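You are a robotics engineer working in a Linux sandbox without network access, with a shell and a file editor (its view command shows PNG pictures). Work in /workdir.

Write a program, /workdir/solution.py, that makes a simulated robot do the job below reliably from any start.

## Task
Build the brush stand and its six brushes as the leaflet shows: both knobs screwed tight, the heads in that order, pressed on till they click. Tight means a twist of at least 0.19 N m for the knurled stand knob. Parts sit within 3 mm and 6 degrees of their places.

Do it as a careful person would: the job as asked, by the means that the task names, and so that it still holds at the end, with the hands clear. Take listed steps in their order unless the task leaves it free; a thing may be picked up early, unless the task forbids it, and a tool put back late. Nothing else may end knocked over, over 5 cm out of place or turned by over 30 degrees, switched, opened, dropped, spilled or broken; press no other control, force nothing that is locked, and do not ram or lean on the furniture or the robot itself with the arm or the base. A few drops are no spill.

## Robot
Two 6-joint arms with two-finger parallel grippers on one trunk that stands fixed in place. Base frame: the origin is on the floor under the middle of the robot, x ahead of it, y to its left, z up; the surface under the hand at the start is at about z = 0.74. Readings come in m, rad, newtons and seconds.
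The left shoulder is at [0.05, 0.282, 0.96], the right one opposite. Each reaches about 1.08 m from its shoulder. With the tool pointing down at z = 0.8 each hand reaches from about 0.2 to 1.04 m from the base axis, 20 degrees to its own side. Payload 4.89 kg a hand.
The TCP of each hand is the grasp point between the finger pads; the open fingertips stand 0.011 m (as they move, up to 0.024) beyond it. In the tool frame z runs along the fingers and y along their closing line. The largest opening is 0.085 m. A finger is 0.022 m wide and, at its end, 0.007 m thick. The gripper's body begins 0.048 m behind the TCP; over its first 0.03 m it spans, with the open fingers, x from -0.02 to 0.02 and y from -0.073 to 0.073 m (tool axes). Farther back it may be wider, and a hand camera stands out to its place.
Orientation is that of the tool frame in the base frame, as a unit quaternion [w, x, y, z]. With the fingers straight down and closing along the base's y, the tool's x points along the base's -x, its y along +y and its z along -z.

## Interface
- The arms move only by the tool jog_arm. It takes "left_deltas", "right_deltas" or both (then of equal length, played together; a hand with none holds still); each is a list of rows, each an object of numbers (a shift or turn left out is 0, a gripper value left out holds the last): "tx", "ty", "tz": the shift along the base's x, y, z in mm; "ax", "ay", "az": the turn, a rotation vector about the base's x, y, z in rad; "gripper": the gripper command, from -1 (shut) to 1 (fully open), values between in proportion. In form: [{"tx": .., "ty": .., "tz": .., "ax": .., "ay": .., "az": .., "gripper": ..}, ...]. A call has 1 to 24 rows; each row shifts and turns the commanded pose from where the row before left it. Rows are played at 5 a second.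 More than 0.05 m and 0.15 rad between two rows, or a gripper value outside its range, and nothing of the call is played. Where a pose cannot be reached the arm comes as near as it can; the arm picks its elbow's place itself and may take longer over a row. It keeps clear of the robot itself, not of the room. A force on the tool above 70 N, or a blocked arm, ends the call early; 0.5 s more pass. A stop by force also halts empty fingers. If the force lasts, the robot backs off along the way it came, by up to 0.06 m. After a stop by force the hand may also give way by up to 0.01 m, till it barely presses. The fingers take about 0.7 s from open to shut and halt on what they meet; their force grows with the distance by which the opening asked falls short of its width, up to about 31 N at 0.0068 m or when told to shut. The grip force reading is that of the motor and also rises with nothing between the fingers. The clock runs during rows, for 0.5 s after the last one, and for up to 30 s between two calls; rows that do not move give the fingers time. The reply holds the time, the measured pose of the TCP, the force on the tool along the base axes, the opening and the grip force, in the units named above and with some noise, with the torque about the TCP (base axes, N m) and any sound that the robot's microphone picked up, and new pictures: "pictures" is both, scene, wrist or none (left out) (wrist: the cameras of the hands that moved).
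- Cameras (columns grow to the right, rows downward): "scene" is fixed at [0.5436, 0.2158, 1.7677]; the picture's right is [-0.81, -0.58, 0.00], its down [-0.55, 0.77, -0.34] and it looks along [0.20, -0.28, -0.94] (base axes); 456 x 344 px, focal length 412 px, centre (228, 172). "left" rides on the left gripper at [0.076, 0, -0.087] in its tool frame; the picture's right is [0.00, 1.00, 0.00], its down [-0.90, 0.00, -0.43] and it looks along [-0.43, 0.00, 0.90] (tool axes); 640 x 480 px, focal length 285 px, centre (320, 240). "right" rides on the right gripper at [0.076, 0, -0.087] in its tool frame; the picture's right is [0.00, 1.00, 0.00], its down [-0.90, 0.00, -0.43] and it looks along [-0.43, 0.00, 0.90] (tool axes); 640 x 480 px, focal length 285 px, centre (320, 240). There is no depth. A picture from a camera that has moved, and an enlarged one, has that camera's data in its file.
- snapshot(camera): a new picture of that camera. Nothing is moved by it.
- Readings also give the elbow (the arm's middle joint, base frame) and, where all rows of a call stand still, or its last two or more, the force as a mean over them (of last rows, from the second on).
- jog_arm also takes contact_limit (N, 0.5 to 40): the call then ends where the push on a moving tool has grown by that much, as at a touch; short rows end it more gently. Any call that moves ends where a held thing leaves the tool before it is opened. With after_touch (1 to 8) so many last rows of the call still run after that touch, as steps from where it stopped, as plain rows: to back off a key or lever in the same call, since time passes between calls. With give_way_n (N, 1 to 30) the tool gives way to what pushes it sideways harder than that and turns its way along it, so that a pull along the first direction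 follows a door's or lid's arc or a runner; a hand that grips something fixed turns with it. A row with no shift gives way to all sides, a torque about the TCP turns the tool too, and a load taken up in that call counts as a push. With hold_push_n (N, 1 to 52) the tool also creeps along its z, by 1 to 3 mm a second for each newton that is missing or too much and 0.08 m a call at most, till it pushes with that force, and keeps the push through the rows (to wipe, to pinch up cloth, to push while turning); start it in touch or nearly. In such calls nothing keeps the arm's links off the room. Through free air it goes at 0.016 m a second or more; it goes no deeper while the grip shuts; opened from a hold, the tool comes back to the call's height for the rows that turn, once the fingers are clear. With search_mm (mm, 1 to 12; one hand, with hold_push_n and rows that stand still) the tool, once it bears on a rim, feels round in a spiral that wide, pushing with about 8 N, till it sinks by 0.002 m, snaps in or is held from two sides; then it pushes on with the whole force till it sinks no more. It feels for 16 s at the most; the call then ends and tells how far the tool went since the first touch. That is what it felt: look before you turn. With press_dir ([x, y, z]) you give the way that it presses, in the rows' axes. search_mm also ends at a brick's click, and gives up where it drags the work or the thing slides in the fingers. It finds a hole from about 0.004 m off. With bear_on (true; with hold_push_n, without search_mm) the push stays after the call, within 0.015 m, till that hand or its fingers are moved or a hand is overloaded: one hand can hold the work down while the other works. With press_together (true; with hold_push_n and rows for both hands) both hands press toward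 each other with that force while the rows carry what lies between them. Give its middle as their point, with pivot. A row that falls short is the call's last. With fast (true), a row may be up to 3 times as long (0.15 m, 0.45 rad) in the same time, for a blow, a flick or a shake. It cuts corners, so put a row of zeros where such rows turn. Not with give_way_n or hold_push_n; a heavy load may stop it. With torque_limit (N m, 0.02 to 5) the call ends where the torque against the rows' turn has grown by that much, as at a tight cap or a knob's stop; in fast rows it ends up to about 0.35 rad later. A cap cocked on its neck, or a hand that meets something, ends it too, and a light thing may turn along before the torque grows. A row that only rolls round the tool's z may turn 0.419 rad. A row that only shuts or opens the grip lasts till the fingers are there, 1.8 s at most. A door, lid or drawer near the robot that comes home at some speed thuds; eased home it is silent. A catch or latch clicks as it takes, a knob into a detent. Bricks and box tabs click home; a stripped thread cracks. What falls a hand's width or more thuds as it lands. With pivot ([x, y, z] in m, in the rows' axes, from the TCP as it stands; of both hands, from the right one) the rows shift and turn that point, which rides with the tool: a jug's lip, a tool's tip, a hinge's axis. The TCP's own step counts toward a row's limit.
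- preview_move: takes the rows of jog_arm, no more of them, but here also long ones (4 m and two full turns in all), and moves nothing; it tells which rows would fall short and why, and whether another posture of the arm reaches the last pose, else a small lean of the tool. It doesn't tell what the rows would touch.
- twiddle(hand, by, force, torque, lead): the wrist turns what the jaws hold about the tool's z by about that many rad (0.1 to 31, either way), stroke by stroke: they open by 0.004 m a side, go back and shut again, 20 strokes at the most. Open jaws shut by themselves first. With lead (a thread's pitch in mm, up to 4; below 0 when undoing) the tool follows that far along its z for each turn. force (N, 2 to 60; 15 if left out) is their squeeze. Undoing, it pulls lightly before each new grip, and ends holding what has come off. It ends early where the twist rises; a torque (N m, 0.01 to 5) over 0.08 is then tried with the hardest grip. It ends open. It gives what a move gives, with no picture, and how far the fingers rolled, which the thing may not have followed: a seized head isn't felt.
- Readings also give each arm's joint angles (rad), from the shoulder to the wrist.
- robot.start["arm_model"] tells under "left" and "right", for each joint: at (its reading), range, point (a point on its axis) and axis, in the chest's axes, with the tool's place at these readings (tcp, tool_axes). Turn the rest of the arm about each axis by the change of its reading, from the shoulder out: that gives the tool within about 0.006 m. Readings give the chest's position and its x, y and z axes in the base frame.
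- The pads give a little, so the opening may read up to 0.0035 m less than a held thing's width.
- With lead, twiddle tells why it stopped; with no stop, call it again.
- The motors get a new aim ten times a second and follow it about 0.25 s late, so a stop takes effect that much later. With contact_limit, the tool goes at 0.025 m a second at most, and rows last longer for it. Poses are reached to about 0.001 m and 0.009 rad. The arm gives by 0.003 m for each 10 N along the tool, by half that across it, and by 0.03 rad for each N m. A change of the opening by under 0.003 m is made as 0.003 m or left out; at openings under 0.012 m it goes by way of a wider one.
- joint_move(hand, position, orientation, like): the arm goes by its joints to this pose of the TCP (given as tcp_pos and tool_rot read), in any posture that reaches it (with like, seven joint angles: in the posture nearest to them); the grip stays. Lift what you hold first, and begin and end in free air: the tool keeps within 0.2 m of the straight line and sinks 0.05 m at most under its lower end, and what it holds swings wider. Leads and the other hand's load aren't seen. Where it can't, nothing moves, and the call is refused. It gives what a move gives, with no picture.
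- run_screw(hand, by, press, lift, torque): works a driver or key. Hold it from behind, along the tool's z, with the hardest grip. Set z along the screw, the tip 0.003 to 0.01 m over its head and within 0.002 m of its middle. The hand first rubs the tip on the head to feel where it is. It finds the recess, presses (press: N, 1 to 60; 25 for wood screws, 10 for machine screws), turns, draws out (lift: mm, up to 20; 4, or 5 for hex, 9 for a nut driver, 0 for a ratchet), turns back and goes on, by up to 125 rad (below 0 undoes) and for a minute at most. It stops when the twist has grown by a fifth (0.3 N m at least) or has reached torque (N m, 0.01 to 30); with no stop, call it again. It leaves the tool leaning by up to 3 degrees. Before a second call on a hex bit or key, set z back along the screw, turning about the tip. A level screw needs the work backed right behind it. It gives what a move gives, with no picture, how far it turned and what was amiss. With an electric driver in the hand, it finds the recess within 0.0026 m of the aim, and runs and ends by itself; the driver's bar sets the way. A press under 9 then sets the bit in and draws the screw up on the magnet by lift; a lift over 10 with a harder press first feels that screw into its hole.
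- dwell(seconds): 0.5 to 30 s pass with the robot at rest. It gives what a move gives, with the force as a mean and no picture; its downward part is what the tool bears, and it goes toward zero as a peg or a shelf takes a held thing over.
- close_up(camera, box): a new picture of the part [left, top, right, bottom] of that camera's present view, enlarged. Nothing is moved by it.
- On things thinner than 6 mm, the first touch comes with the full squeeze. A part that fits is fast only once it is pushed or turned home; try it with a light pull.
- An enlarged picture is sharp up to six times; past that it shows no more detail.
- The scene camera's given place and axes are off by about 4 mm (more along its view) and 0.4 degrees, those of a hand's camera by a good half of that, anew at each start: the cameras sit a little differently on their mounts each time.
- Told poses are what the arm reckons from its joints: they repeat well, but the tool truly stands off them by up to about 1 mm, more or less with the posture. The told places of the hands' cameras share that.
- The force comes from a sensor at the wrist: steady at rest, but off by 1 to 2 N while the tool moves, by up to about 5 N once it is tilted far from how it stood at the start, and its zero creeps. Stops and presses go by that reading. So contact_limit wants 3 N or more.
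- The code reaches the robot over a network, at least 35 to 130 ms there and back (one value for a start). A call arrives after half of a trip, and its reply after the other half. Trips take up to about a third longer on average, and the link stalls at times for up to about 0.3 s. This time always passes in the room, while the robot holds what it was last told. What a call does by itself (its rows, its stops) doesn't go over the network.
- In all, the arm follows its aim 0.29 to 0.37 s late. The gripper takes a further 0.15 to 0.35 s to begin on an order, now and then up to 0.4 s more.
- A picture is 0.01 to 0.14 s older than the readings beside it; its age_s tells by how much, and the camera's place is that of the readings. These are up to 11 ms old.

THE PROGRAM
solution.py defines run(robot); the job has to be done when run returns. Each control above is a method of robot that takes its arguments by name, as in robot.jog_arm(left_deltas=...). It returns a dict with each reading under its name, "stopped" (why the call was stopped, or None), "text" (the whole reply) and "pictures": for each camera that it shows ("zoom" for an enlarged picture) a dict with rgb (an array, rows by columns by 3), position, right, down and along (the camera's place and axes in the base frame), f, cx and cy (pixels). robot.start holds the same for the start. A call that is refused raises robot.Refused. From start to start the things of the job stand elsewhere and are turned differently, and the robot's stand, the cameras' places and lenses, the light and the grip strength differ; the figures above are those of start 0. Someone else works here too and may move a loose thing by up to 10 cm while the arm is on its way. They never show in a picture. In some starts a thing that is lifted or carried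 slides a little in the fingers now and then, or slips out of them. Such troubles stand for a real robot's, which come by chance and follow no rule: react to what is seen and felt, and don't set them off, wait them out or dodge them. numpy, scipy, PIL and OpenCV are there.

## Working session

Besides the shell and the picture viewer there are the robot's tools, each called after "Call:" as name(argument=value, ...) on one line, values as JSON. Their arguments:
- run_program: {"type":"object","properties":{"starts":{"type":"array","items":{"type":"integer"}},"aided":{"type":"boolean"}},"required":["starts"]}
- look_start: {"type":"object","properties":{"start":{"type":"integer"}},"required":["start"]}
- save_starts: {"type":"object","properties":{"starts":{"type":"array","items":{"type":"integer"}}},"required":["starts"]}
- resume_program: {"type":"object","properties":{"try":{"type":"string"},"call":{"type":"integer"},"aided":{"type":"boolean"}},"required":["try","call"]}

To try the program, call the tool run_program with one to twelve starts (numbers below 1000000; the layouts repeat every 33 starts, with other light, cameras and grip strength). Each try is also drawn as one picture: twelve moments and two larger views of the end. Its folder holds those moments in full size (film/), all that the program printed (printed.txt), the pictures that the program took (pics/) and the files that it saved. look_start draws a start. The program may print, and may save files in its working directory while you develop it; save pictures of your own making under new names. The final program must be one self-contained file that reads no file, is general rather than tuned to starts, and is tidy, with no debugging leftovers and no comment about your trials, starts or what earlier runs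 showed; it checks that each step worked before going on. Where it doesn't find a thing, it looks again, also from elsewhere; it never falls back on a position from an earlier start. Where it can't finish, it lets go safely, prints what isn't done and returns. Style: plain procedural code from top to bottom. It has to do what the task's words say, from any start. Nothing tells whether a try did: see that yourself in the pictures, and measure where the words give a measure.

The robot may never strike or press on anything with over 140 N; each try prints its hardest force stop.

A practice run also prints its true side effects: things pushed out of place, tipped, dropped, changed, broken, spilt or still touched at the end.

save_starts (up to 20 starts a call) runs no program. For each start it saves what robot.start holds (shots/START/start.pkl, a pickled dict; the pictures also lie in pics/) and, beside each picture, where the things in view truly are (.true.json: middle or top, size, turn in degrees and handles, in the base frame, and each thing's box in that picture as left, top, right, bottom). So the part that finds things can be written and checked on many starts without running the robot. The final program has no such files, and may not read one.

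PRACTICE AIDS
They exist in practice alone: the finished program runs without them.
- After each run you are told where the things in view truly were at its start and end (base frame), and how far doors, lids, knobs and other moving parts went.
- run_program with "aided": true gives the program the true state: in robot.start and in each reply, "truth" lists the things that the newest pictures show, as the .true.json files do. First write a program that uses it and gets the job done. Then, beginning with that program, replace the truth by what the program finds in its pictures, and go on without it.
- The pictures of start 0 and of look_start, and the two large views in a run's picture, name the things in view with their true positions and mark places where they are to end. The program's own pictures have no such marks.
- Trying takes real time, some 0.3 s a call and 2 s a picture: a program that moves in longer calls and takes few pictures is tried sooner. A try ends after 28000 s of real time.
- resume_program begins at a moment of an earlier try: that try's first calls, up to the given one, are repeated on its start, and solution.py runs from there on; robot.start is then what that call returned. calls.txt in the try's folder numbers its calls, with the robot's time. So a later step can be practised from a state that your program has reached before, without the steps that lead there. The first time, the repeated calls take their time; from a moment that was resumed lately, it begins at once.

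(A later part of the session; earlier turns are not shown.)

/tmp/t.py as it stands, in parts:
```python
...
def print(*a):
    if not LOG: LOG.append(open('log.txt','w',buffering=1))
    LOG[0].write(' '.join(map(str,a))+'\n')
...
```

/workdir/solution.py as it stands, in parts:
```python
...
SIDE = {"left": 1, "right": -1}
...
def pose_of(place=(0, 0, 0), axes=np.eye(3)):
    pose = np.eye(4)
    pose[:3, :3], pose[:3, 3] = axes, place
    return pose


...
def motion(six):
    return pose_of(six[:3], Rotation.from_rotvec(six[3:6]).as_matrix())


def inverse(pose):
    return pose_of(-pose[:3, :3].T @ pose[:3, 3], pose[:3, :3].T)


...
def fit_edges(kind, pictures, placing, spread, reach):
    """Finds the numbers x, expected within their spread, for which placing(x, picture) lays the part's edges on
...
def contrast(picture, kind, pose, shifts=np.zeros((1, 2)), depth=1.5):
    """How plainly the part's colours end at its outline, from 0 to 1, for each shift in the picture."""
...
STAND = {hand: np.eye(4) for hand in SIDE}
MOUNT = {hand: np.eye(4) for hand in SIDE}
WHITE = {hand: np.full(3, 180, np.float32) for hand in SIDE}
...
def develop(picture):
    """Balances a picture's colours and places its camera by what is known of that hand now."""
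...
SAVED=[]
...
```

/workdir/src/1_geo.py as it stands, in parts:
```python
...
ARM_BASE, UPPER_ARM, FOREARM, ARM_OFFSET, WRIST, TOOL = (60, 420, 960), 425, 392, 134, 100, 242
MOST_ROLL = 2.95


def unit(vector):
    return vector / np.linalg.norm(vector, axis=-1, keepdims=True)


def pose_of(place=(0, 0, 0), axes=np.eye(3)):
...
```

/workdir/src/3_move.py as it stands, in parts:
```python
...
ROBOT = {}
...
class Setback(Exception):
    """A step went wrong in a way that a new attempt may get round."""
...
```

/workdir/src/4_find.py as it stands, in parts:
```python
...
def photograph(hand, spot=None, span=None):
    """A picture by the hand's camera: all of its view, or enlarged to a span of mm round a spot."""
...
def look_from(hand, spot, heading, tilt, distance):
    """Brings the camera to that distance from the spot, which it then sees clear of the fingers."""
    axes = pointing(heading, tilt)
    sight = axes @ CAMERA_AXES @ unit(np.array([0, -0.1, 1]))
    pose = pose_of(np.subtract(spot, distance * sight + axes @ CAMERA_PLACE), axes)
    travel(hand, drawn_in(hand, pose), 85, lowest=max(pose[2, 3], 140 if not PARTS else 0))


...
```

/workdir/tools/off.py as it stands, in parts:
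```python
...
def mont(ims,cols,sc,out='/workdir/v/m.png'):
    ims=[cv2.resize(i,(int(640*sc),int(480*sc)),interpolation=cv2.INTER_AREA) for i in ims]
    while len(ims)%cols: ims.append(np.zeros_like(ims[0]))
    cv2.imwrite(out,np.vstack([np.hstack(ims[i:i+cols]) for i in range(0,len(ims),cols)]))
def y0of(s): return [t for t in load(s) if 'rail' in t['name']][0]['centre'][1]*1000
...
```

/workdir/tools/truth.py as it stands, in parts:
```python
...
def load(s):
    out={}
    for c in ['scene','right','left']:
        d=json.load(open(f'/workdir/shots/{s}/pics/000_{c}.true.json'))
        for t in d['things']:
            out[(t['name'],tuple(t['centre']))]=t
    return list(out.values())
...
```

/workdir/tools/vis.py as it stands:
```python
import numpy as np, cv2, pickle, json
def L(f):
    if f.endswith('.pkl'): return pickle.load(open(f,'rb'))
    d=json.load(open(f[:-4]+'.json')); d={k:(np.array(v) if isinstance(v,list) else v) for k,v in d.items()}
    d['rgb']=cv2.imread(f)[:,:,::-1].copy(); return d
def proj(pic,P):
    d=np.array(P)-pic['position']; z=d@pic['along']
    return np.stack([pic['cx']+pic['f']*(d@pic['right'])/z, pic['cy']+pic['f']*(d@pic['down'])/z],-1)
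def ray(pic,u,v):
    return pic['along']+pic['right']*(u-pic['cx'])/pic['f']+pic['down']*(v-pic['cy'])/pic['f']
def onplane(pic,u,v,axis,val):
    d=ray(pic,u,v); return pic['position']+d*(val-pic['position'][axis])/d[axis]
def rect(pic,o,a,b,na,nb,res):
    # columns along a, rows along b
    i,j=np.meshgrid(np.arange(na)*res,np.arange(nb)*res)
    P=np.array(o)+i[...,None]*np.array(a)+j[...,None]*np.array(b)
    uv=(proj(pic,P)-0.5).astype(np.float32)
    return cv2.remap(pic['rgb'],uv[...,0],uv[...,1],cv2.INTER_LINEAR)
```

```bash
cd /workdir && cat src/2_see.py src/3_move.py
```

```text
# ---------------------------------------------------------------- Seeing

def colour_map(picture, colour):
    """How well each pixel has the colour, from 0 to 1."""
    if colour not in picture["maps"]:
        hue, saturation, value = cv2.split(picture["hsv"])
        middle, tolerance, pale, rich, dark, bright = COLOURS[colour]
        margins = [(tolerance - abs((hue - middle + 180) % 360 - 180)) / 6, (saturation - pale) / 0.08,
                   (rich - saturation) / 0.08, (value - dark) / 0.08, (bright - value) / 0.12]
        match = np.clip(0.5 + np.min(margins, axis=0), 0, 1)
        if colour == "white":
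            streaks = abs(value - cv2.GaussianBlur(value, (0, 0), 3)) > 0.025 * value + 0.004
            match *= np.clip(3 * cv2.GaussianBlur(streaks.astype(np.float32), (0, 0), 5) - 0.3, 0, 1)
        picture["maps"][colour] = match
    return picture["maps"][colour]


def sample(image, pixels):
    grid = (pixels - 0.5).astype(np.float32).reshape(-1, pixels.shape[-2], 2)
    values = cv2.remap(image, grid, None, cv2.INTER_LINEAR, borderMode=cv2.BORDER_REPLICATE)
    return values.reshape(pixels.shape[:-1] + image.shape[2:])


def project(picture, points):
    """Pixels of points given in the camera's axes."""
    return picture["centre"] + picture["f"] * points[..., :2] / np.maximum(points[..., 2:], 1)


def in_view(picture, points):
    """Which of the points, in the camera's axes, are in the picture and not behind the hand's own fingers."""
    pixels = project(picture, points)
    seen = (points[:, 2] > 20) & np.all((pixels > 3) & (pixels < np.array(picture["rgb"].shape[1::-1]) - 3), axis=1)
    rays = points[seen] @ CAMERA_AXES.T + 1e-9
    boxes = gripper_boxes(picture["opening"])[:9] + (0, 0, 0)
    ends = np.sort((boxes[:, :, None] - CAMERA_PLACE) / rays, axis=1)
    enter, leave = ends[:, 0].max(axis=2), ends[:, 1].min(axis=2)
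    seen[seen] = ~np.any((enter < leave) & (enter > 0) & (enter < 0.97), axis=0)
    return seen


def hull_samples(picture, placing, corners):
    """Points round a convex body's outline, their outward directions in the picture, and the outline's sides."""
    pixels = project(picture, moved(placing, corners))
    ring = cv2.convexHull(pixels.astype(np.float32), returnPoints=False)[:, 0]
    ring = np.append(ring, ring[0])
    sides = np.diff(pixels[ring], axis=0) + 1e-9
    outward = unit(sides[:, ::-1] * (1, -1))
    walked = np.append(0, np.cumsum(np.linalg.norm(sides, axis=1)))
    count = int(np.clip(walked[-1] * np.linalg.norm(placing[:3, 3]) / picture["f"] / 1.2, 16, 200))
    stops = (np.arange(count) + 0.5) * walked[-1] / count
    points = np.column_stack([np.interp(stops, walked, corners[ring, k]) for k in range(3)])
    return points, outward[np.searchsorted(walked, stops) - 1], (outward, np.sum(outward * pixels[ring[:-1]], axis=1))


def outline(picture, kind, placing):
    """The edges that a part so placed before the camera shows, as (colour, points, directions away from it)."""
    shape, eye = SHAPES[kind], inverse(placing)[:3, 3]
    hulls = [hull_samples(picture, placing, corners) for _, corners in shape["pieces"]]
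    colours = [colour for colour, _ in shape["pieces"]]
    remote = [max(corners[:, 2].min() - eye[2], eye[2] - corners[:, 2].max()) for _, corners in shape["pieces"]]
    edges = {}
    for i, (points, outward, _) in enumerate(hulls):
        beyond = project(picture, moved(placing, points)) + outward
        keep = np.ones(len(points), bool)
        for j, (_, _, (sides, limits)) in enumerate(hulls):
            covered = np.all(beyond @ sides.T < limits, axis=1)
            if j != i and (remote[j] < remote[i] or colours[j] == colours[i]):
                keep &= ~covered
            elif j != i:
                edges.setdefault(colours[j], []).append((points[covered], -outward[covered]))
        edges.setdefault(colours[i], []).append((points[keep], outward[keep]))
    for side, corners in shape["holes"]:
        if side * unit(eye - corners[0])[2] > 0.12:
            points, outward, _ = hull_samples(picture, placing, corners)
            edges.setdefault(shape.get("colour") or colours[0], []).append((points, -outward))
    shown = []
    for colour, lots in edges.items():
        points, outward = map(np.vstack, zip(*lots))
        seen = in_view(picture, moved(placing, points))
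        if seen.sum() > 5:
            shown.append((colour, points[seen], outward[seen]))
    return shown


def edge_offsets(picture, colour, pixels, outward, reach):
    """Per edge point: how many pixels outward the colour's true edge lies, and how plain it is."""
    offsets = np.arange(-16, 17) * max(reach / 11, 0.5)
    along = outward[:, ::-1] * (1, -1)
    grid = pixels[:, None] + offsets[:, None] * outward[:, None]
    match = sample(colour_map(picture, colour), grid)
    shade = np.mean([sample(picture["rgb"], grid + k * along[:, None]) for k in (-1.5, 0, 1.5)], axis=0)
    sums = np.cumsum(match, axis=1)
    step = (2 * sums[:, 4:-4] - match[:, 4:-4] - sums[:, 8:] - sums[:, :-8] + match[:, :-8]) / 4
    change = np.linalg.norm(shade[:, 5:-3] - shade[:, 3:-5], axis=2)
    strength = change * (0.1 + np.maximum(step, 0)) * np.exp(-0.5 * (offsets[4:-4] / max(reach * 0.7, 2)) ** 2) + 1e-6
    near = abs(np.arange(25) - strength.argmax(axis=1)[:, None]) <= 2
    weight = near * strength ** 3
    best = strength.max(axis=1)
    return weight @ offsets[4:-4] / weight.sum(axis=1), best / (best + 0.03)


def fit_edges(kind, pictures, placing, spread, reach):
    """Finds the numbers x, expected within their spread, for which placing(x, picture) lays the part's edges on
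    those in the pictures. They are sought within reach mm at first, then ever nearer."""
    x = np.zeros(len(spread))
    for span in np.geomspace(reach, 0.4, 9):
        normal, right = np.diag(1 / np.square(spread)), -x / np.square(spread)
        for picture in pictures:
            now = placing(x, picture)
            nudged = [placing(x + step, picture) for step in 1e-4 * np.eye(len(x))]
            for colour, points, outward in outline(picture, kind, now):
                pixels = project(picture, moved(now, points))
                scale = picture["f"] / np.linalg.norm(moved(now, points), axis=1).mean()
                offset, plain = edge_offsets(picture, colour, pixels, outward, span * scale)
                slopes = np.array([np.sum((project(picture, moved(n, points)) - pixels) * outward, axis=1) for n in nudged]) / 1e-4
                noise = max(0.4 * span * scale, 0.6) + (0 if colour in ("gold", "rose", "copper", "walnut", "marble") else 0.5 * scale)
                weight = plain ** 2 / (noise ** 2 + offset ** 2)
                normal += (slopes * weight) @ slopes.T
                right += (slopes * weight) @ offset
        x = x + np.linalg.solve(normal, right)
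    return x


def contrast(picture, kind, pose, shifts=np.zeros((1, 2)), depth=1.5):
    """How plainly the part's colours end at its outline, from 0 to 1, for each shift in the picture."""
    placing = inverse(picture["camera"]) @ pose
    step = depth * picture["f"] / np.linalg.norm(placing[:3, 3])
    scores = {}
    for colour, points, outward in outline(picture, kind, placing):
        pixels, match = project(picture, moved(placing, points)) + shifts[:, None], colour_map(picture, colour)
        scores[colour] = np.mean(sample(match, pixels - step * outward) * (1 - sample(match, pixels + step * outward)), axis=1)
    needed = {colour for colour, _ in SHAPES[kind]["pieces"]} - {"steel"} or {"marble"}
    return np.prod([scores.get(colour, np.zeros(len(shifts))) for colour in needed], axis=0) ** (1 / len(needed))


def refine(kind, pose, pictures, spread, reach, axes=np.eye(3)):
    """The pose fitted to the pictures; spread is for shifts along and turns about the axes."""
    pivot = pose_of(moved(pose, SHAPES[kind]["middle"] * Z), axes)
    rest = inverse(pivot) @ pose
    x = fit_edges(kind, pictures, lambda x, picture: inverse(picture["camera"]) @ pivot @ motion(x) @ rest, spread, reach)
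    return pivot @ motion(x) @ rest


# ---------------------------------------------------------------- Moving

ROBOT = {}
STAND = {hand: np.eye(4) for hand in SIDE}
MOUNT = {hand: np.eye(4) for hand in SIDE}
WHITE = {hand: np.full(3, 180, np.float32) for hand in SIDE}
PARTS = []


class Setback(Exception):
    """A step went wrong in a way that a new attempt may get round."""


def call(control, **arguments):
    try:
        ROBOT["reply"] = getattr(ROBOT["controls"], control)(**arguments)
    except ROBOT["controls"].Refused as refusal:
        raise Setback(f"{control} was refused: {refusal}")
    return ROBOT["reply"]


def tool(hand):
    w, x, y, z = ROBOT["reply"][hand + "_tool_rot"]
    told = pose_of(1000 * np.array(ROBOT["reply"][hand + "_tcp_pos"]), Rotation.from_quat([x, y, z, w]).as_matrix())
    return inverse(STAND[hand]) @ told


def opening(hand):
    return 1000 * ROBOT["reply"][hand + "_opening"]


def posture(hand, pose):
    """For a tool pose: the reach to spare, the wrist's roll, and the places of the three wrist joints."""
    base = moved(inverse(STAND[hand]), np.multiply(ARM_BASE, (1, SIDE[hand], 1)))
    along = pose[:3, 2]
    wrist = pose[:3, 3] - TOOL * along
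    out = wrist - base
    bearing = np.arctan2(out[1], out[0]) + SIDE[hand] * np.arcsin(min(ARM_OFFSET / np.hypot(*out[:2]), 1))
    across = np.array([-np.sin(bearing), np.cos(bearing), 0])
    back = unit(np.cross(across, along))
    forearm_end = wrist + WRIST * back + SIDE[hand] * ARM_OFFSET * across
    roll = np.arctan2(np.cross(back, pose[:3, 0]) @ along, back @ pose[:3, 0])
    spare = UPPER_ARM + FOREARM - np.linalg.norm(forearm_end - base)
    return spare, roll, np.array([wrist, wrist + WRIST * back, forearm_end])


def reach(hand, pose):
    """The reach to spare at a pose; below zero where the arm cannot take it."""
    spare, roll, _ = posture(hand, pose)
    return min(spare, 100 * (MOST_ROLL - abs(roll)), 380 - spare)


def drawn_in(hand, pose):
    """The pose, drawn toward the arm's base if it is out of reach."""
    inward = unit((moved(inverse(STAND[hand]), np.multiply(ARM_BASE, (1, SIDE[hand], 1))) - pose[:3, 3]) * (1, 1, 0))
    while posture(hand, pose)[0] < 4:
        pose = shifted(pose, 2 * inward)
    return pose


def course(hand, start, goal):
    """Poses, a row apart, along a straight way on which the wrist's roll stays within its range."""
    rolls = posture(hand, start)[1], posture(hand, goal)[1]
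    distance = np.linalg.norm(goal[:3, 3] - start[:3, 3])
    swing = np.arccos(np.clip(start[:3, 2] @ goal[:3, 2], -1, 1))
    count = int(max(distance / 45, (np.hypot(swing, rolls[1] - rolls[0]) + distance / 900) / 0.13)) + 1
    poses = []
    for share in np.arange(1, count) / count:
        along = unit(start[:3, 2] * (1 - share) + goal[:3, 2] * share)
        side = unit(np.cross(along, start[:3, 0]))
        pose = pose_of(start[:3, 3] * (1 - share) + goal[:3, 3] * share, np.column_stack([np.cross(side, along), side, along]))
        missing = rolls[0] * (1 - share) + rolls[1] * share - posture(hand, pose)[1]
        poses.append(drawn_in(hand, pose @ motion([0, 0, 0, 0, 0, missing])))
    return poses + [goal]


def row(hand, shift=(0, 0, 0), rotation=(0, 0, 0)):
    numbers = [*STAND[hand][:3, :3] @ shift, *STAND[hand][:3, :3] @ rotation]
    return dict(zip(("tx", "ty", "tz", "ax", "ay", "az"), map(float, numbers)))


def play(hand, rows, **options):
    for first in range(0, len(rows), 24):
        reply = call("jog_arm", **{hand + "_deltas": rows[first:first + 24]}, **options)
        if reply["stopped"]:
            break
    return reply


def follow(hand, poses, width=None):
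    """Moves through the poses in free air, opening to a width on the way, and comes to rest."""
    rows = []
    for start, goal in zip([tool(hand)] + poses, poses):
        shift = goal[:3, 3] - start[:3, 3]
        rotation = Rotation.from_matrix(goal[:3, :3] @ start[:3, :3].T).as_rotvec()
        count = int(max(np.linalg.norm(shift) / 49, np.linalg.norm(rotation) / 0.148)) + 1
        rows += [row(hand, shift / count, rotation / count) for _ in range(count)]
    if width is not None:
        rows[len(rows) // 2]["gripper"] = float(np.clip(width / 42.5 - 1, -1, 1))
    reply = play(hand, rows + [row(hand)] * (2 if len(rows) > 2 else 1))
    if reply["stopped"] or np.linalg.norm(tool(hand)[:3, 3] - poses[-1][:3, 3]) > 6:
        raise Setback(f"the {hand} hand did not get where it was sent ({reply['stopped']})")


def slide(hand, shift):
    play(hand, [row(hand, shift)])


def feel(hand, shift, force=5):
    """Moves until the tool meets that force, and tells whether it did."""
    count = int(np.linalg.norm(shift) / 4) + 1
    return bool(play(hand, [row(hand, np.divide(shift, count))] * count, contact_limit=force)["stopped"])


def press(hand, force):
    play(hand, [row(hand)] * 4, hold_push_n=force, press_dir=[0, 0, -1])


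def set_jaws(hand, width):
    play(hand, [{"gripper": float(np.clip(width / 42.5 - 1, -1, 1))}])


# ---------------------------------------------------------------- Keeping clear

def beads(kind):
    """A part as a string of balls: their middles and radii."""
    if kind == "rail":
        return np.linspace((0, -160, -10), (0, 160, -10), 28), np.full(28, 18.5)
    corners = np.vstack([corners for _, corners in SHAPES[kind]["pieces"]])
    heights, rings = np.unique(corners[:, 2], return_inverse=True)
    radii = np.zeros(len(heights))
    np.maximum.at(radii, rings, np.hypot(corners[:, 0], corners[:, 1]))
    stops = np.linspace(0, heights[-1], int(heights[-1] / 5) + 1)
    return stops[:, None] * Z, np.interp(stops, heights, radii)


def obstacles(parts):
    """The fixtures, the leaning leaflet and the parts, each as boxes that stand on the table."""
    boxes = FIXTURES + [(0, 0, 2000, 2000, 0, TABLE)]
    boxes += [(LEAFLET_FOOT + 230 + 15 * step, 0, 200, LEAFLET_HALF_WIDTH, 0, TABLE + 18 * step + 36) for step in range(12)]
    for part in parts:
        middles, radii = beads(part["kind"])
        middles = moved(part["pose"], middles)
        tops = middles[:, 2] + radii * (1 if part["kind"] == "rail" else np.hypot(*part["pose"][:2, 2]))
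        boxes += [(*middle[:2], 0, 0, radius, top) for middle, radius, top in zip(middles, radii, tops)]
    return np.array(boxes, float)


def distances(points, boxes):
    """Level distances from each point to each box."""
    gaps = np.maximum(abs(points[:, None, :2] - boxes[:, :2]) - boxes[:, 2:4], 0)
    return np.hypot(gaps[..., 0], gaps[..., 1]) - boxes[:, 4]


def headroom(points, boxes, margin):
    """How far the points may sink before one meets a box that is within the margin to its side."""
    points = points[points[:, 2] <= max(boxes[:, 5].max() + 40, points[:, 2].min())]
    low, high = points.min(axis=0), points.max(axis=0)
    near = np.all(abs((low + high)[:2] / 2 - boxes[:, :2]) < (high - low)[:2] / 2 + boxes[:, 2:4] + boxes[:, 4:5] + np.max(margin), axis=1)
    heights = points[:, 2:] - boxes[near, 5]
    return np.where(distances(points, boxes[near]) <= np.reshape(margin, (-1, 1, 1)), heights, 999).min(axis=(1, 2))


def ground(point):
    boxes = np.array([BASE_BOX, MAT_BOX])
    return max([TABLE, *boxes[distances(point[None], boxes)[0] <= 0, 5]])


@functools.cache
def hand_points(width):
    """Points on the hand's skin, in tool axes; all but the pads are given 3 mm more."""
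    points = []
    for low, high in gripper_boxes(width):
        spacing, more = (5.5, 0) if high[2] > 0 else (13, 3)
        counts = np.ceil((high - low) / spacing).astype(int)
        cells = np.array([cell for cell in np.ndindex(*counts + 1) if 0 in cell or any(counts == cell)])
        points.append(low - more + cells / counts * (high - low + 2 * more))
    return np.vstack(points)


def body_points(hand, pose, width, load=np.zeros((0, 3))):
    """Points on the hand, on its load and under the wrist's joints, at a tool pose."""
    under = posture(hand, pose)[2][:, None] + np.array([(0, 0, -65), (45, 0, -50), (-45, 0, -50), (0, 45, -50), (0, -45, -50)])
    return np.vstack([moved(pose, hand_points(round(width))), moved(pose, load), *under])


def travel(hand, goal, width=None, load=np.zeros((0, 3)), lowest=-999):
    """Goes up, across and down to the goal, no higher than the things on the way ask for."""
    start, boxes = tool(hand), obstacles(PARTS)
    widest = max(opening(hand), width or 0)
    level = max(lowest, min(start[2, 3], goal[2, 3]))
    for _ in range(6):
        ends = [drawn_in(hand, shifted(pose, max(level - pose[2, 3], 0) * Z)) for pose in (start, goal)]
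        across = course(hand, *ends)
        halves = [shifted(a, (b[:3, 3] - a[:3, 3]) * share) for a, b in zip(ends[:1] + across, across) for share in (0.33, 0.67)]
        room = min(headroom(body_points(hand, pose, widest, load), boxes, 12)[0] for pose in across[:-1] + halves)
        if room > 10:
            break
        level += 14 - room
    legs = [course(hand, start, ends[0]), across, course(hand, ends[1], goal)]
    raised = [ends[0][2, 3] > start[2, 3] + 1, True, ends[1][2, 3] > goal[2, 3] + 1]
    poses = [pose for leg, needed in zip(legs, raised) if needed for pose in leg + leg[-1:]]
    follow(hand, poses[:-2] + [goal], width)


def park(hand):
    home = inverse(STAND[hand]) @ pose_of((560, 470 * SIDE[hand], 1010), pointing(0, 0))
    if np.linalg.norm(home[:3, 3] - tool(hand)[:3, 3]) > 20:
        travel(hand, home, 85, lowest=min(home[2, 3], tool(hand)[2, 3] + 60))
```

```bash
cd /workdir && cat src/4_find.py /tmp/t.py; cat tools/off.py; cat tools/last.sh; cat tools/truth.py
```

```text
# ---------------------------------------------------------------- Finding the stand and the parts

def develop(picture):
    """Balances a picture's colours and places its camera by what is known of that hand now."""
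    hand = picture["hand"]
    rgb = picture["raw"] / WHITE[hand]
    picture.update(rgb=rgb, hsv=cv2.cvtColor(cv2.GaussianBlur(rgb, (0, 0), 0.8), cv2.COLOR_RGB2HSV), maps={},
                   camera=inverse(STAND[hand]) @ picture["told"] @ MOUNT[hand])
    return picture


def photograph(hand, spot=None, span=None):
    """A picture by the hand's camera: all of its view, or enlarged to a span of mm round a spot."""
    if spot is None:
        shot = call("snapshot", camera=hand)["pictures"][hand]
    else:
        point = moved(inverse(tool(hand) @ pose_of(CAMERA_PLACE, CAMERA_AXES) @ MOUNT[hand]), spot)
        size = np.array([640, 480]) * np.clip(span * 285 / max(point[2], 50) / 480, 1 / 6, 1)
        corner = np.clip(project({"f": 285, "centre": (320, 240)}, point) - size / 2, 0, (640, 480) - size)
        shot = call("close_up", camera=hand, box=[*map(float, corner), *map(float, corner + size)])["pictures"]["zoom"]
    axes = Rotation.from_matrix(np.column_stack([shot["right"], shot["down"], shot["along"]])).as_matrix()
    return develop({"hand": hand, "raw": np.asarray(shot["rgb"], np.float32), "f": shot["f"], "opening": opening(hand),
                    "centre": np.array([shot["cx"], shot["cy"]]), "told": pose_of(1000 * np.array(shot["position"]), axes)})


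def look_from(hand, spot, heading, tilt, distance):
    """Brings the camera to that distance from the spot, which it then sees clear of the fingers."""
    axes = pointing(heading, tilt)
    sight = axes @ CAMERA_AXES @ unit(np.array([0, -0.1, 1]))
    pose = pose_of(np.subtract(spot, distance * sight + axes @ CAMERA_PLACE), axes)
    travel(hand, drawn_in(hand, pose), 85, lowest=max(pose[2, 3], 140 if not PARTS else 0))


def base_in(picture):
    """Where the row of dark holes in the marble lies in a picture, and how well it shows."""
    xs, ys = np.arange(600, 1000.0), np.arange(-450, 450.0)
    cells = np.stack([*np.meshgrid(xs, ys, indexing="ij"), np.full((len(xs), len(ys)), 740 - TABLE)], axis=-1)
    points = moved(inverse(picture["told"]), cells)
    grey = sample(picture["rgb"].mean(axis=2), project(picture, points)) * in_view(picture, points.reshape(-1, 3)).reshape(cells.shape[:2])
    spot = cv2.blur(grey, (5, 5))
    around = np.sort([np.roll(spot, step, axis) for step in (-14, 14) for axis in (0, 1)], axis=0)[0]
    dark = np.clip((around - spot) / np.percentile(grey, 90), 0, 0.3)
    best = 0, None
    for yaw in range(-12, 13):
        holes = np.rint([turn(Z, yaw) @ (y * Y) for y in HANDLE_HOLES + POST_HOLES]).astype(int)
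        score = np.mean([np.roll(dark, -hole[:2], (0, 1)) for hole in holes], axis=0) / 0.3
        if score.max() > best[0]:
            best = score.max(), pose_of(cells[np.unravel_index(score.argmax(), score.shape)], turn(Z, yaw))
    return best


def find_base():
    for hand, x, y in (("left", 700, 80), ("right", 700, -80), ("left", 760, 200), ("right", 760, -200)):
        park(other(hand))
        follow(hand, course(hand, tool(hand), pose_of((x, y, 1040), pointing(0, 0))))
        score, pose = base_in(photograph(hand))
        if score > 0.6:
            STAND.update(left=pose, right=pose)
            return hand
    raise Setback("the marble base was not found")


def other(hand):
    return "left" if hand == "right" else "right"


def calibrate(hand):
    """Measures, from the base's holes seen from several sides, where the stand is and how the camera sits."""
    side, pictures = SIDE[hand], []
    for y, heading, tilt in CALIBRATION_VIEWS:
        look_from(hand, (0, side * y, 0), side * heading, tilt, 200)
        pictures.append(photograph(hand, (0, side * y, 0), 200))
    marble = np.array([(x, y, 0) for x in (-28, -16, 16, 28) for y in range(-140, 140, 5)])
    shades = []
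    for picture in pictures:
        points = moved(inverse(picture["camera"]), marble)
        shades.append(sample(picture["raw"], project(picture, points))[in_view(picture, points)])
    WHITE[hand] = np.percentile(np.vstack(shades), 70, axis=0).astype(np.float32)
    pictures = [develop(picture) for picture in pictures]

    def stand(x):
        return STAND[hand] @ motion([*x[6:9], 0, 0, x[9]])

    x = fit_edges("base", pictures, lambda x, picture: inverse(picture["told"] @ motion(x)) @ stand(x),
                  [2.5, 2.5, 4, 0.005, 0.005, 0.005, 5, 5, 3, 0.02], 9)
    STAND[hand], MOUNT[hand] = stand(x), motion(x)
    return np.median([contrast(develop(picture), "base", np.eye(4))[0] for picture in pictures]) > 0.3
CALIBRATION_VIEWS=[(70,0,0),(100,70,15),(90,35,40),(110,0,45),(0,0,60),(-110,-15,45),(-40,-60,35),(40,-90,15),(60,-140,0)]
import pickle
LOG=[]
def print(*a):
    if not LOG: LOG.append(open('log.txt','w',buffering=1))
    LOG[0].write(' '.join(map(str,a))+'\n')
np.set_printoptions(precision=2,suppress=True,linewidth=170)
SAVED=[]
_ph=photograph
def photograph(*a):
    p=_ph(*a); SAVED.append({**{k:p[k] for k in ('hand','f','opening','centre','told')},'raw':p['raw'].astype(np.uint8),'tool':STAND[p['hand']]@tool(p['hand']),'tag':TAG[0]}); return p
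TAG=['base']
def run(robot):
    ROBOT.update(controls=robot,reply=robot.start)
    try:
        first=find_base(); print(first,STAND['left'][:3,3],ROBOT['reply']['time_s'])
        for hand in (first,other(first)):
            park(other(hand)); TAG[0]='cal'; ok=calibrate(hand); print(hand,ok,STAND[hand][:3,3],STAND[hand][1,0]*1000,MOUNT[hand][:3,3],WHITE[hand],ROBOT['reply']['time_s'])
            s=SIDE[hand]
            for x,y,hd,tl in ((40,90,-80,10),(-110,230,0,0),(120,280,0,10),(30,400,80,0)):
                look_from(hand,(x,s*y,MAT),s*hd,tl,350); TAG[0]='wide'; p=photograph(hand); TAG[0]='zoom'
                n,lab,st,ce=cv2.connectedComponentsWithStats((colour_map(p,'gold')>0.5).astype(np.uint8)); done=[]
                for k in range(1,n):
                    if st[k,4]<40: continue
                    d=p['camera'][:3,:3]@[*(ce[k]-p['centre'])/p['f'],1]; P=p['camera'][:3,3]+d*(-14-p['camera'][2,3])/d[2]
                    if -260<P[0]<235 and abs(P[1])<520 and s*P[1]>-60 and all(np.linalg.norm(P-q)>15 for q in done) and len(done)<7:
                        done.append(P); photograph(hand,P,110)
                print('view',len(done),ROBOT['reply']['time_s'])
    finally:
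        pickle.dump(SAVED,open('pics.pk','wb'))
import sys,glob,pickle; sys.path.insert(0,'/workdir/tools')
import numpy as np, cv2
from vis import L
from truth import load
for f in sorted(glob.glob('/workdir/src/[0-9]_*.py')): exec(compile(open(f).read(),f,'exec'))
np.set_printoptions(precision=2,suppress=True,linewidth=170)
def mk(raw,white,origin,opening=85):
    rgb=raw['rgb'].astype(np.float32)/np.float32(white)
    told=pose_of(np.array(raw['position'])*1000,Rotation.from_matrix(np.column_stack([raw['right'],raw['down'],raw['along']])).as_matrix())
    return dict(rgb=rgb,hsv=cv2.cvtColor(cv2.GaussianBlur(rgb,(0,0),0.8),cv2.COLOR_RGB2HSV),maps={},told=told,camera=shifted(told,-np.array(origin)),f=raw['f'],centre=np.array([raw['cx'],raw['cy']]),opening=opening)
def draw(pic,items,scale=1):
    im=np.clip(pic['rgb'][:,:,::-1]*190,0,255).astype(np.uint8); im=cv2.resize(im,None,fx=scale,fy=scale)
    for kind,pose in items:
        pl=inverse(pic['camera'])@pose
        for c,p,n in outline(pic,kind,pl):
            for u in project(pic,moved(pl,p))*scale: cv2.circle(im,(int(u[0]*16-8),int(u[1]*16-8)),16,(0,255,0) if c in('gold','rose','copper','walnut','marble') else (0,0,255),-1,cv2.LINE_AA,4)
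    return im
def mont(ims,cols,sc,out='/workdir/v/m.png'):
    ims=[cv2.resize(i,(int(640*sc),int(480*sc)),interpolation=cv2.INTER_AREA) for i in ims]
    while len(ims)%cols: ims.append(np.zeros_like(ims[0]))
    cv2.imwrite(out,np.vstack([np.hstack(ims[i:i+cols]) for i in range(0,len(ims),cols)]))
def y0of(s): return [t for t in load(s) if 'rail' in t['name']][0]['centre'][1]*1000
def whiteof(raws,origin):
    P=np.array([[x,y,0] for x in (-28,-20,-14,14,22) for y in np.linspace(-140,140,60)]); w=[]
    for r in raws:
        p=mk(r,1,origin); q=moved(inverse(p['camera']),P); q=q[in_view(p,q)]
        if len(q): w.append(sample(p['rgb'],project(p,q)))
    return np.percentile(np.vstack(w),70,axis=0)
#!/bin/bash
R=$(ls -d /workdir/runs/* | tail -1); date; echo $R; cut -c1-${1:-400} $R/log.txt | sed 's/: the force on the tool changed by as much.*//'
import json,sys,glob
def load(s):
    out={}
    for c in ['scene','right','left']:
        d=json.load(open(f'/workdir/shots/{s}/pics/000_{c}.true.json'))
        for t in d['things']:
            out[(t['name'],tuple(t['centre']))]=t
    return list(out.values())
if __name__=='__main__':
  for s in map(int,sys.argv[1:]):
    print('start',s)
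    T=load(s)
    hs=[t for t in T if t['name']=='brush handle']
    print('  handles',len(hs),[t['centre'][:2] for t in hs][:2], hs[0]['yaw'],hs[0]['foot_top_z'])
    for t in sorted(T,key=lambda t:t['name']):
        if t['name']=='brush handle': continue
        print('  ',t['name'][:14].ljust(14),t['centre'],t['size'],t['yaw'],t['tilt'],t['foot_top_z'],{k:v for k,v in t.items() if k not in('name','centre','size','yaw','tilt','foot_top_z','box')} or '')
```

```bash
cd /workdir && python - <<'E'
import re
p='src/3_move.py'; s=open(p).read()
s=s.replace('''    try:
        ROBOT["reply"] = getattr(ROBOT["controls"], control)(**arguments)
    except ROBOT["controls"].Refused as refusal:
        raise Setback(f"{control} was refused: {refusal}")
    return ROBOT["reply"]
''','''    try:
        reply = getattr(ROBOT["controls"], control)(**arguments)
    except ROBOT["controls"].Refused as refusal:
        raise Setback(f"{control} was refused: {refusal}")
    if "left_tcp_pos" in reply:
        ROBOT["reply"] = reply
    return reply
''')
open(p,'w').write(s)
E
mkdir -p dev; cp /tmp/t.py dev/t_survey.py; cat src/[0-9]_*.py dev/t_survey.py > solution.py; python -c "import ast;ast.parse(open('solution.py').read())"
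```

```text
(no output)
```

Call:
run_program(starts=[9])

```text
start 9: the program ran to its end; ended at 107 s after 81 calls; force stops 0; side effects: none; picture: runs/023_start9/film.png
truly, at the start (base frame, m): brush rail middle [0.921, 0.0, 0.772], turned -90.0 degrees; square stand post middle [0.886, -0.252, 0.794], turned -90.0 degrees; square stand post middle [0.886, -0.308, 0.794], turned -90.0 degrees; brush handle middle [0.766, 0.31, 0.81], turned -90.0 degrees; brush handle middle [0.766, 0.25, 0.81], turned -90.0 degrees; brush handle middle [0.826, 0.31, 0.81], turned -90.0 degrees; brush handle middle [0.826, 0.25, 0.81], turned -90.0 degrees; brush handle middle [0.886, 0.31, 0.81], turned -90.0 degrees; brush handle middle [0.886, 0.25, 0.81], turned -90.0 degrees; knurled stand knob middle [0.728, -0.402, 0.749], turned 41.0 degrees; knurled stand knob middle [0.668, -0.275, 0.767], turned 154.0 degrees; powder brush head middle [0.714, -0.159, 0.773], turned 136.0 degrees; blusher brush head middle [0.71, 0.215, 0.77], turned -144.0 degrees; buffing brush head middle [0.815, -0.262, 0.77], turned -129.0 degrees; highlighter brush head middle [0.654, 0.041, 0.769], turned 14.0 degrees; blending brush head middle [0.802, -0.325, 0.766], turned 47.0 degrees
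truly, at the end (base frame, m): brush rail middle [0.921, 0.0, 0.772], turned -90.0 degrees; square stand post middle [0.886, -0.252, 0.794], turned -90.0 degrees; square stand post middle [0.886, -0.308, 0.794], turned -90.0 degrees; brush handle middle [0.766, 0.31, 0.81], turned -90.0 degrees; brush handle middle [0.766, 0.25, 0.81], turned -90.0 degrees; brush handle middle [0.826, 0.31, 0.81], turned -90.0 degrees; brush handle middle [0.826, 0.25, 0.81], turned -90.0 degrees; brush handle middle [0.886, 0.31, 0.81], turned -90.0 degrees; brush handle middle [0.886, 0.25, 0.81], turned -90.0 degrees; knurled stand knob middle [0.728, -0.402, 0.749], turned 41.0 degrees; knurled stand knob middle [0.668, -0.275, 0.767], turned 154.0 degrees; powder brush head middle [0.714, -0.159, 0.773], turned 136.0 degrees; blusher brush head middle [0.71, 0.215, 0.77], turned -144.0 degrees; buffing brush head middle [0.815, -0.262, 0.77], turned -129.0 degrees; highlighter brush head middle [0.654, 0.041, 0.769], turned 14.0 degrees; blending brush head middle [0.802, -0.325, 0.766], turned 47.0 degrees
```

```bash
cd /workdir && tools/last.sh; cat >> tools/off.py <<'E'
def loadpics(run):
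    P=pickle.load(open(f'/workdir/runs/{run}/pics.pk','rb'))
    for p in P: p['raw']=p['raw'].astype(np.float32)
    return P
def bgr(p): return p['raw'][:,:,::-1].astype(np.uint8)
E
python - <<'E'
exec(open('/workdir/tools/off.py').read())
P=loadpics('023_start9'); print(len(P),[(p['hand'][0],p['tag']) for p in P if p['tag']!='zoom'].__len__())
mont([bgr(p) for p in P if p['tag'] in('cal','base','wide')],7,0.4)
E
```

```text
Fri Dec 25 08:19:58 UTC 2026
/workdir/runs/023_start9
left [814.  -3. 778.] 4.7
left True [815.51  -0.69 776.86] -1.7244978457279627 [ 1.61 -1.77 -0.18] [160.08 165.52 153.68] 38.0
view 3 42.0
view 3 46.5
view 1 49.0
view 1 53.0
right True [815.86   0.   778.24] -0.464856618571132 [-0.41 -0.06 -7.07] [158.66 157.56 144.8 ] 91.2
view 3 95.2
view 6 99.7
view 3 102.6
view 5 106.7
52 27
```

View /workdir/v/m.png

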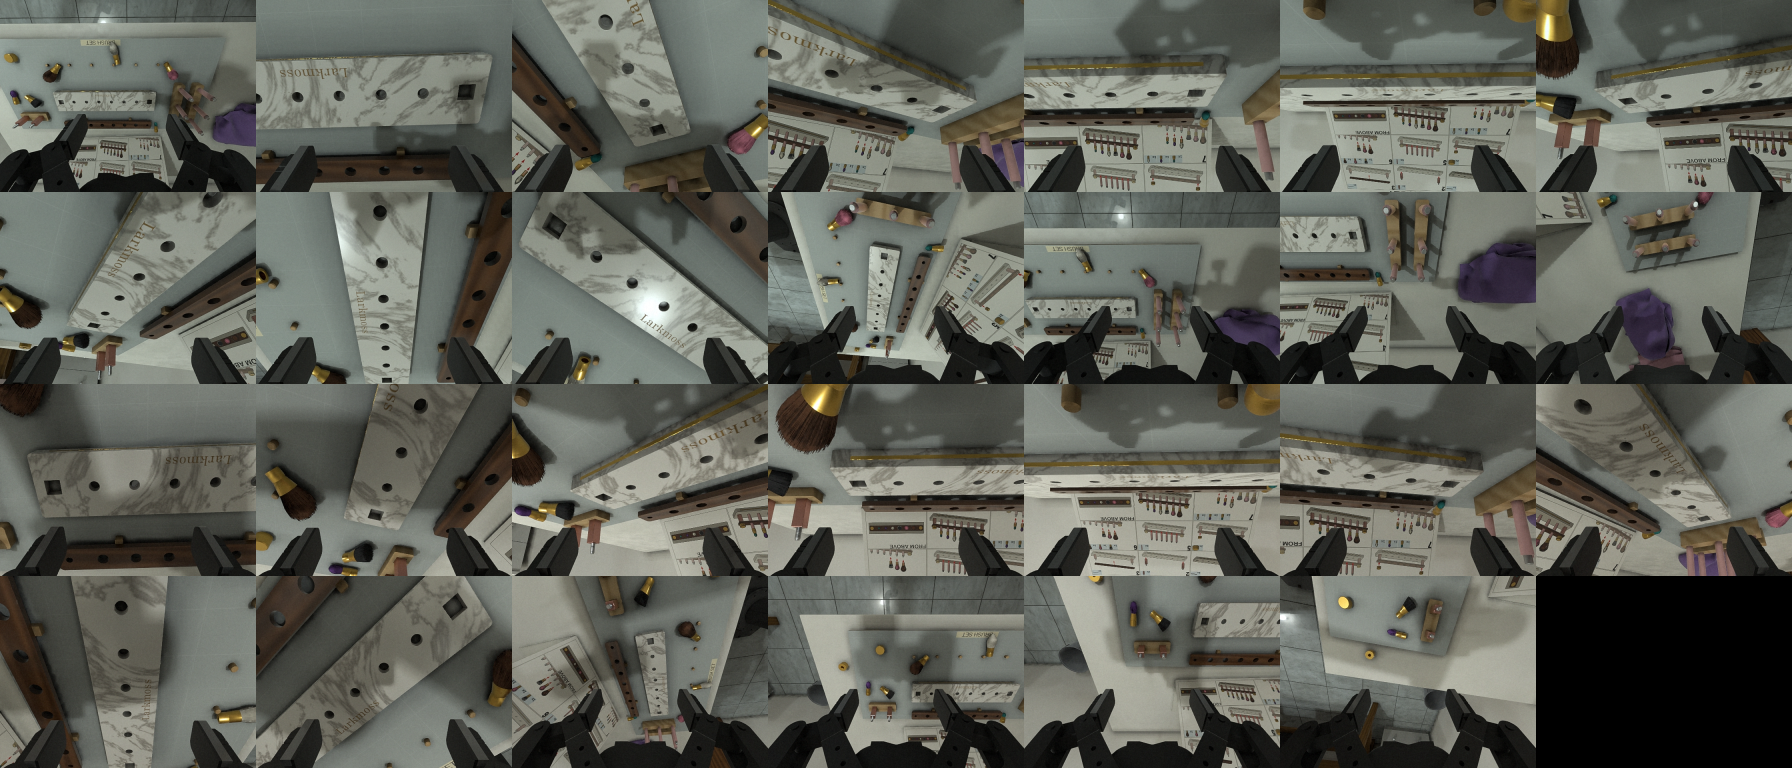

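```bash
cd /workdir
cat > /tmp/c.py <<'E'
exec(open('/workdir/tools/off.py').read())
import time
run=sys.argv[1]; P=loadpics(run); y0=y0of(int(run.split('start')[1]))
for hand in SIDE:
    pics=[p for p in P if p['tag']=='cal' and p['hand']==hand]
    WHITE[hand]=np.float32([160,160,150]); STAND[hand]=pose_of((815,y0-1,778)); MOUNT[hand]=np.eye(4)
    for p in pics: develop(p)
    S0=STAND[hand]
    stand=lambda x:S0@motion([*x[6:9],0,0,x[9]])
    for sub in (range(9),[0,1,2,6,7,8],[0,1,7,8],[1,3,5,7,8]):
        t=time.time()
        x=fit_edges('base',[pics[i] for i in sub],lambda x,p:inverse(p['told']@motion(x))@stand(x),[2.5,2.5,4,.005,.005,.005,5,5,3,.02],9)
        print(hand,list(sub),x[:3],x[3:6]*1e3,stand(x)[:3,3]-(816,y0,778),round(x[9]*1e3,2),round(time.time()-t,1))
        if len(sub)==9: xx=x
    for p in pics:
        d=fit_edges('base',[p],lambda x,p:inverse(p['told']@motion(xx))@stand(xx)@motion([*x,0,0,0]),[3,3,3],2)
        STAND[hand]=stand(xx); MOUNT[hand]=motion(xx); develop(p)
        print('   ',d,contrast(p,'base',np.eye(4)))
E
python /tmp/c.py 023_start9
```

```text
left [0, 1, 2, 3, 4, 5, 6, 7, 8] [ 1.62 -1.76 -0.18] [-6.75 -1.17  0.53] [-0.48 -0.69 -1.14] -1.67 0.3
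left [0, 1, 2, 6, 7, 8] [ 1.64 -1.84 -0.09] [-6.88 -1.35  0.46] [-0.5  -0.68 -1.24] -1.74 0.1
left [0, 1, 7, 8] [ 1.43 -1.74 -0.69] [-8.08 -0.34 -0.47] [-0.41 -0.68 -0.49] -0.3 0.1
left [1, 3, 5, 7, 8] [ 1.28 -1.69 -0.59] [-7.61  0.49  0.97] [-0.48 -0.75 -0.72] -1.44 0.1
    [-0.05  0.07  0.12] [0.94]
    [-0.16 -0.11  0.45] [0.74]
    [-0.09 -0.1  -0.02] [0.83]
    [ 0.33 -0.09  0.05] [0.87]
    [ 1.08  0.18 -0.32] [0.15]
    [ 0.82 -0.44 -0.26] [0.83]
    [ 0.11 -0.12 -0.29] [0.96]
    [ 0.02 -0.31 -0.27] [0.96]
    [0.03 0.06 0.01] [0.85]
right [0, 1, 2, 3, 4, 5, 6, 7, 8] [-0.41 -0.06 -7.07] [ 2.36  1.3  -0.83] [-0.14  0.    0.23] -0.46 0.3
right [0, 1, 2, 6, 7, 8] [-0.26 -0.14 -7.01] [ 2.22  0.95 -2.48] [-0.25  0.01  0.13] 1.18 0.1
right [0, 1, 7, 8] [-0.29 -0.05 -6.99] [ 2.73  1.02 -2.52] [-0.27  0.03  0.08] 1.25 0.1
right [1, 3, 5, 7, 8] [-0.06 -0.22 -6.99] [ 2.38 -0.69  0.07] [0.03 0.01 0.03] -1.82 0.1
    [-0.11  0.03  0.09] [0.98]
    [ 0.11  0.01 -0.07] [0.9]
    [-0.03 -0.02  0.09] [0.86]
    [-0.13  0.04  0.07] [0.88]
    [ 0.39 -0.02 -0.08] [0.07]
    [ 0.08 -0.03  0.14] [0.86]
    [ 0.03 -0.05 -0.19] [0.94]
    [ 0.1  -0.04  0.01] [0.97]
    [-0.11  0.09 -0.22] [0.99]
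```

```bash
cd /workdir && python - <<'E'
p='src/1_geo.py'; s=open(p).read()
s=s.replace('''MOST_ROLL = 2.95
''','''MOST_ROLL = 2.95

# Views for the left hand, mirrored for the right, as (x, y, heading, tilt).
CALIBRATION_VIEWS = [(0, 70, 0, -15), (0, 100, 70, 10), (0, 110, 20, 35), (0, 0, 0, 30), (0, -110, -15, 35),
                     (0, -40, -60, 25), (0, 40, -90, 0), (0, 60, -140, 0)]
SURVEY_VIEWS = [(40, 90, -80, 10), (-130, 110, 0, -10), (-110, 330, 0, 0), (120, 280, 0, 5), (30, 400, 80, 0)]
''')
open(p,'w').write(s)
p='src/4_find.py'; s=open(p).read()
s=s.replace('''    for y, heading, tilt in CALIBRATION_VIEWS:
        look_from(hand, (0, side * y, 0), side * heading, tilt, 200)
        pictures.append(photograph(hand, (0, side * y, 0), 200))''','''    for x, y, heading, tilt in CALIBRATION_VIEWS:
        look_from(hand, (x, side * y, 0), side * heading, tilt, 200)
        pictures.append(photograph(hand, (x, side * y, 0), 200))''')
open(p,'w').write(s)
p='dev/t_survey.py'; s=open(p).read()
s=s.split('\n',1)[1].replace("((40,90,-80,10),(-110,230,0,0),(120,280,0,10),(30,400,80,0))","SURVEY_VIEWS").replace("pickle.dump(SAVED,","pickle.dump((SAVED,STAND,MOUNT,WHITE),").replace("len(done)<7","len(done)<9")
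open(p,'w').write(s)
E
cat src/[0-9]_*.py dev/t_survey.py > solution.py; python -c "import ast;ast.parse(open('solution.py').read())"; df -h /workdir | tail -1; du -sh runs
```

```text
/dev/vda        252G  2.7G   79G   4% /
1.1G	runs
```

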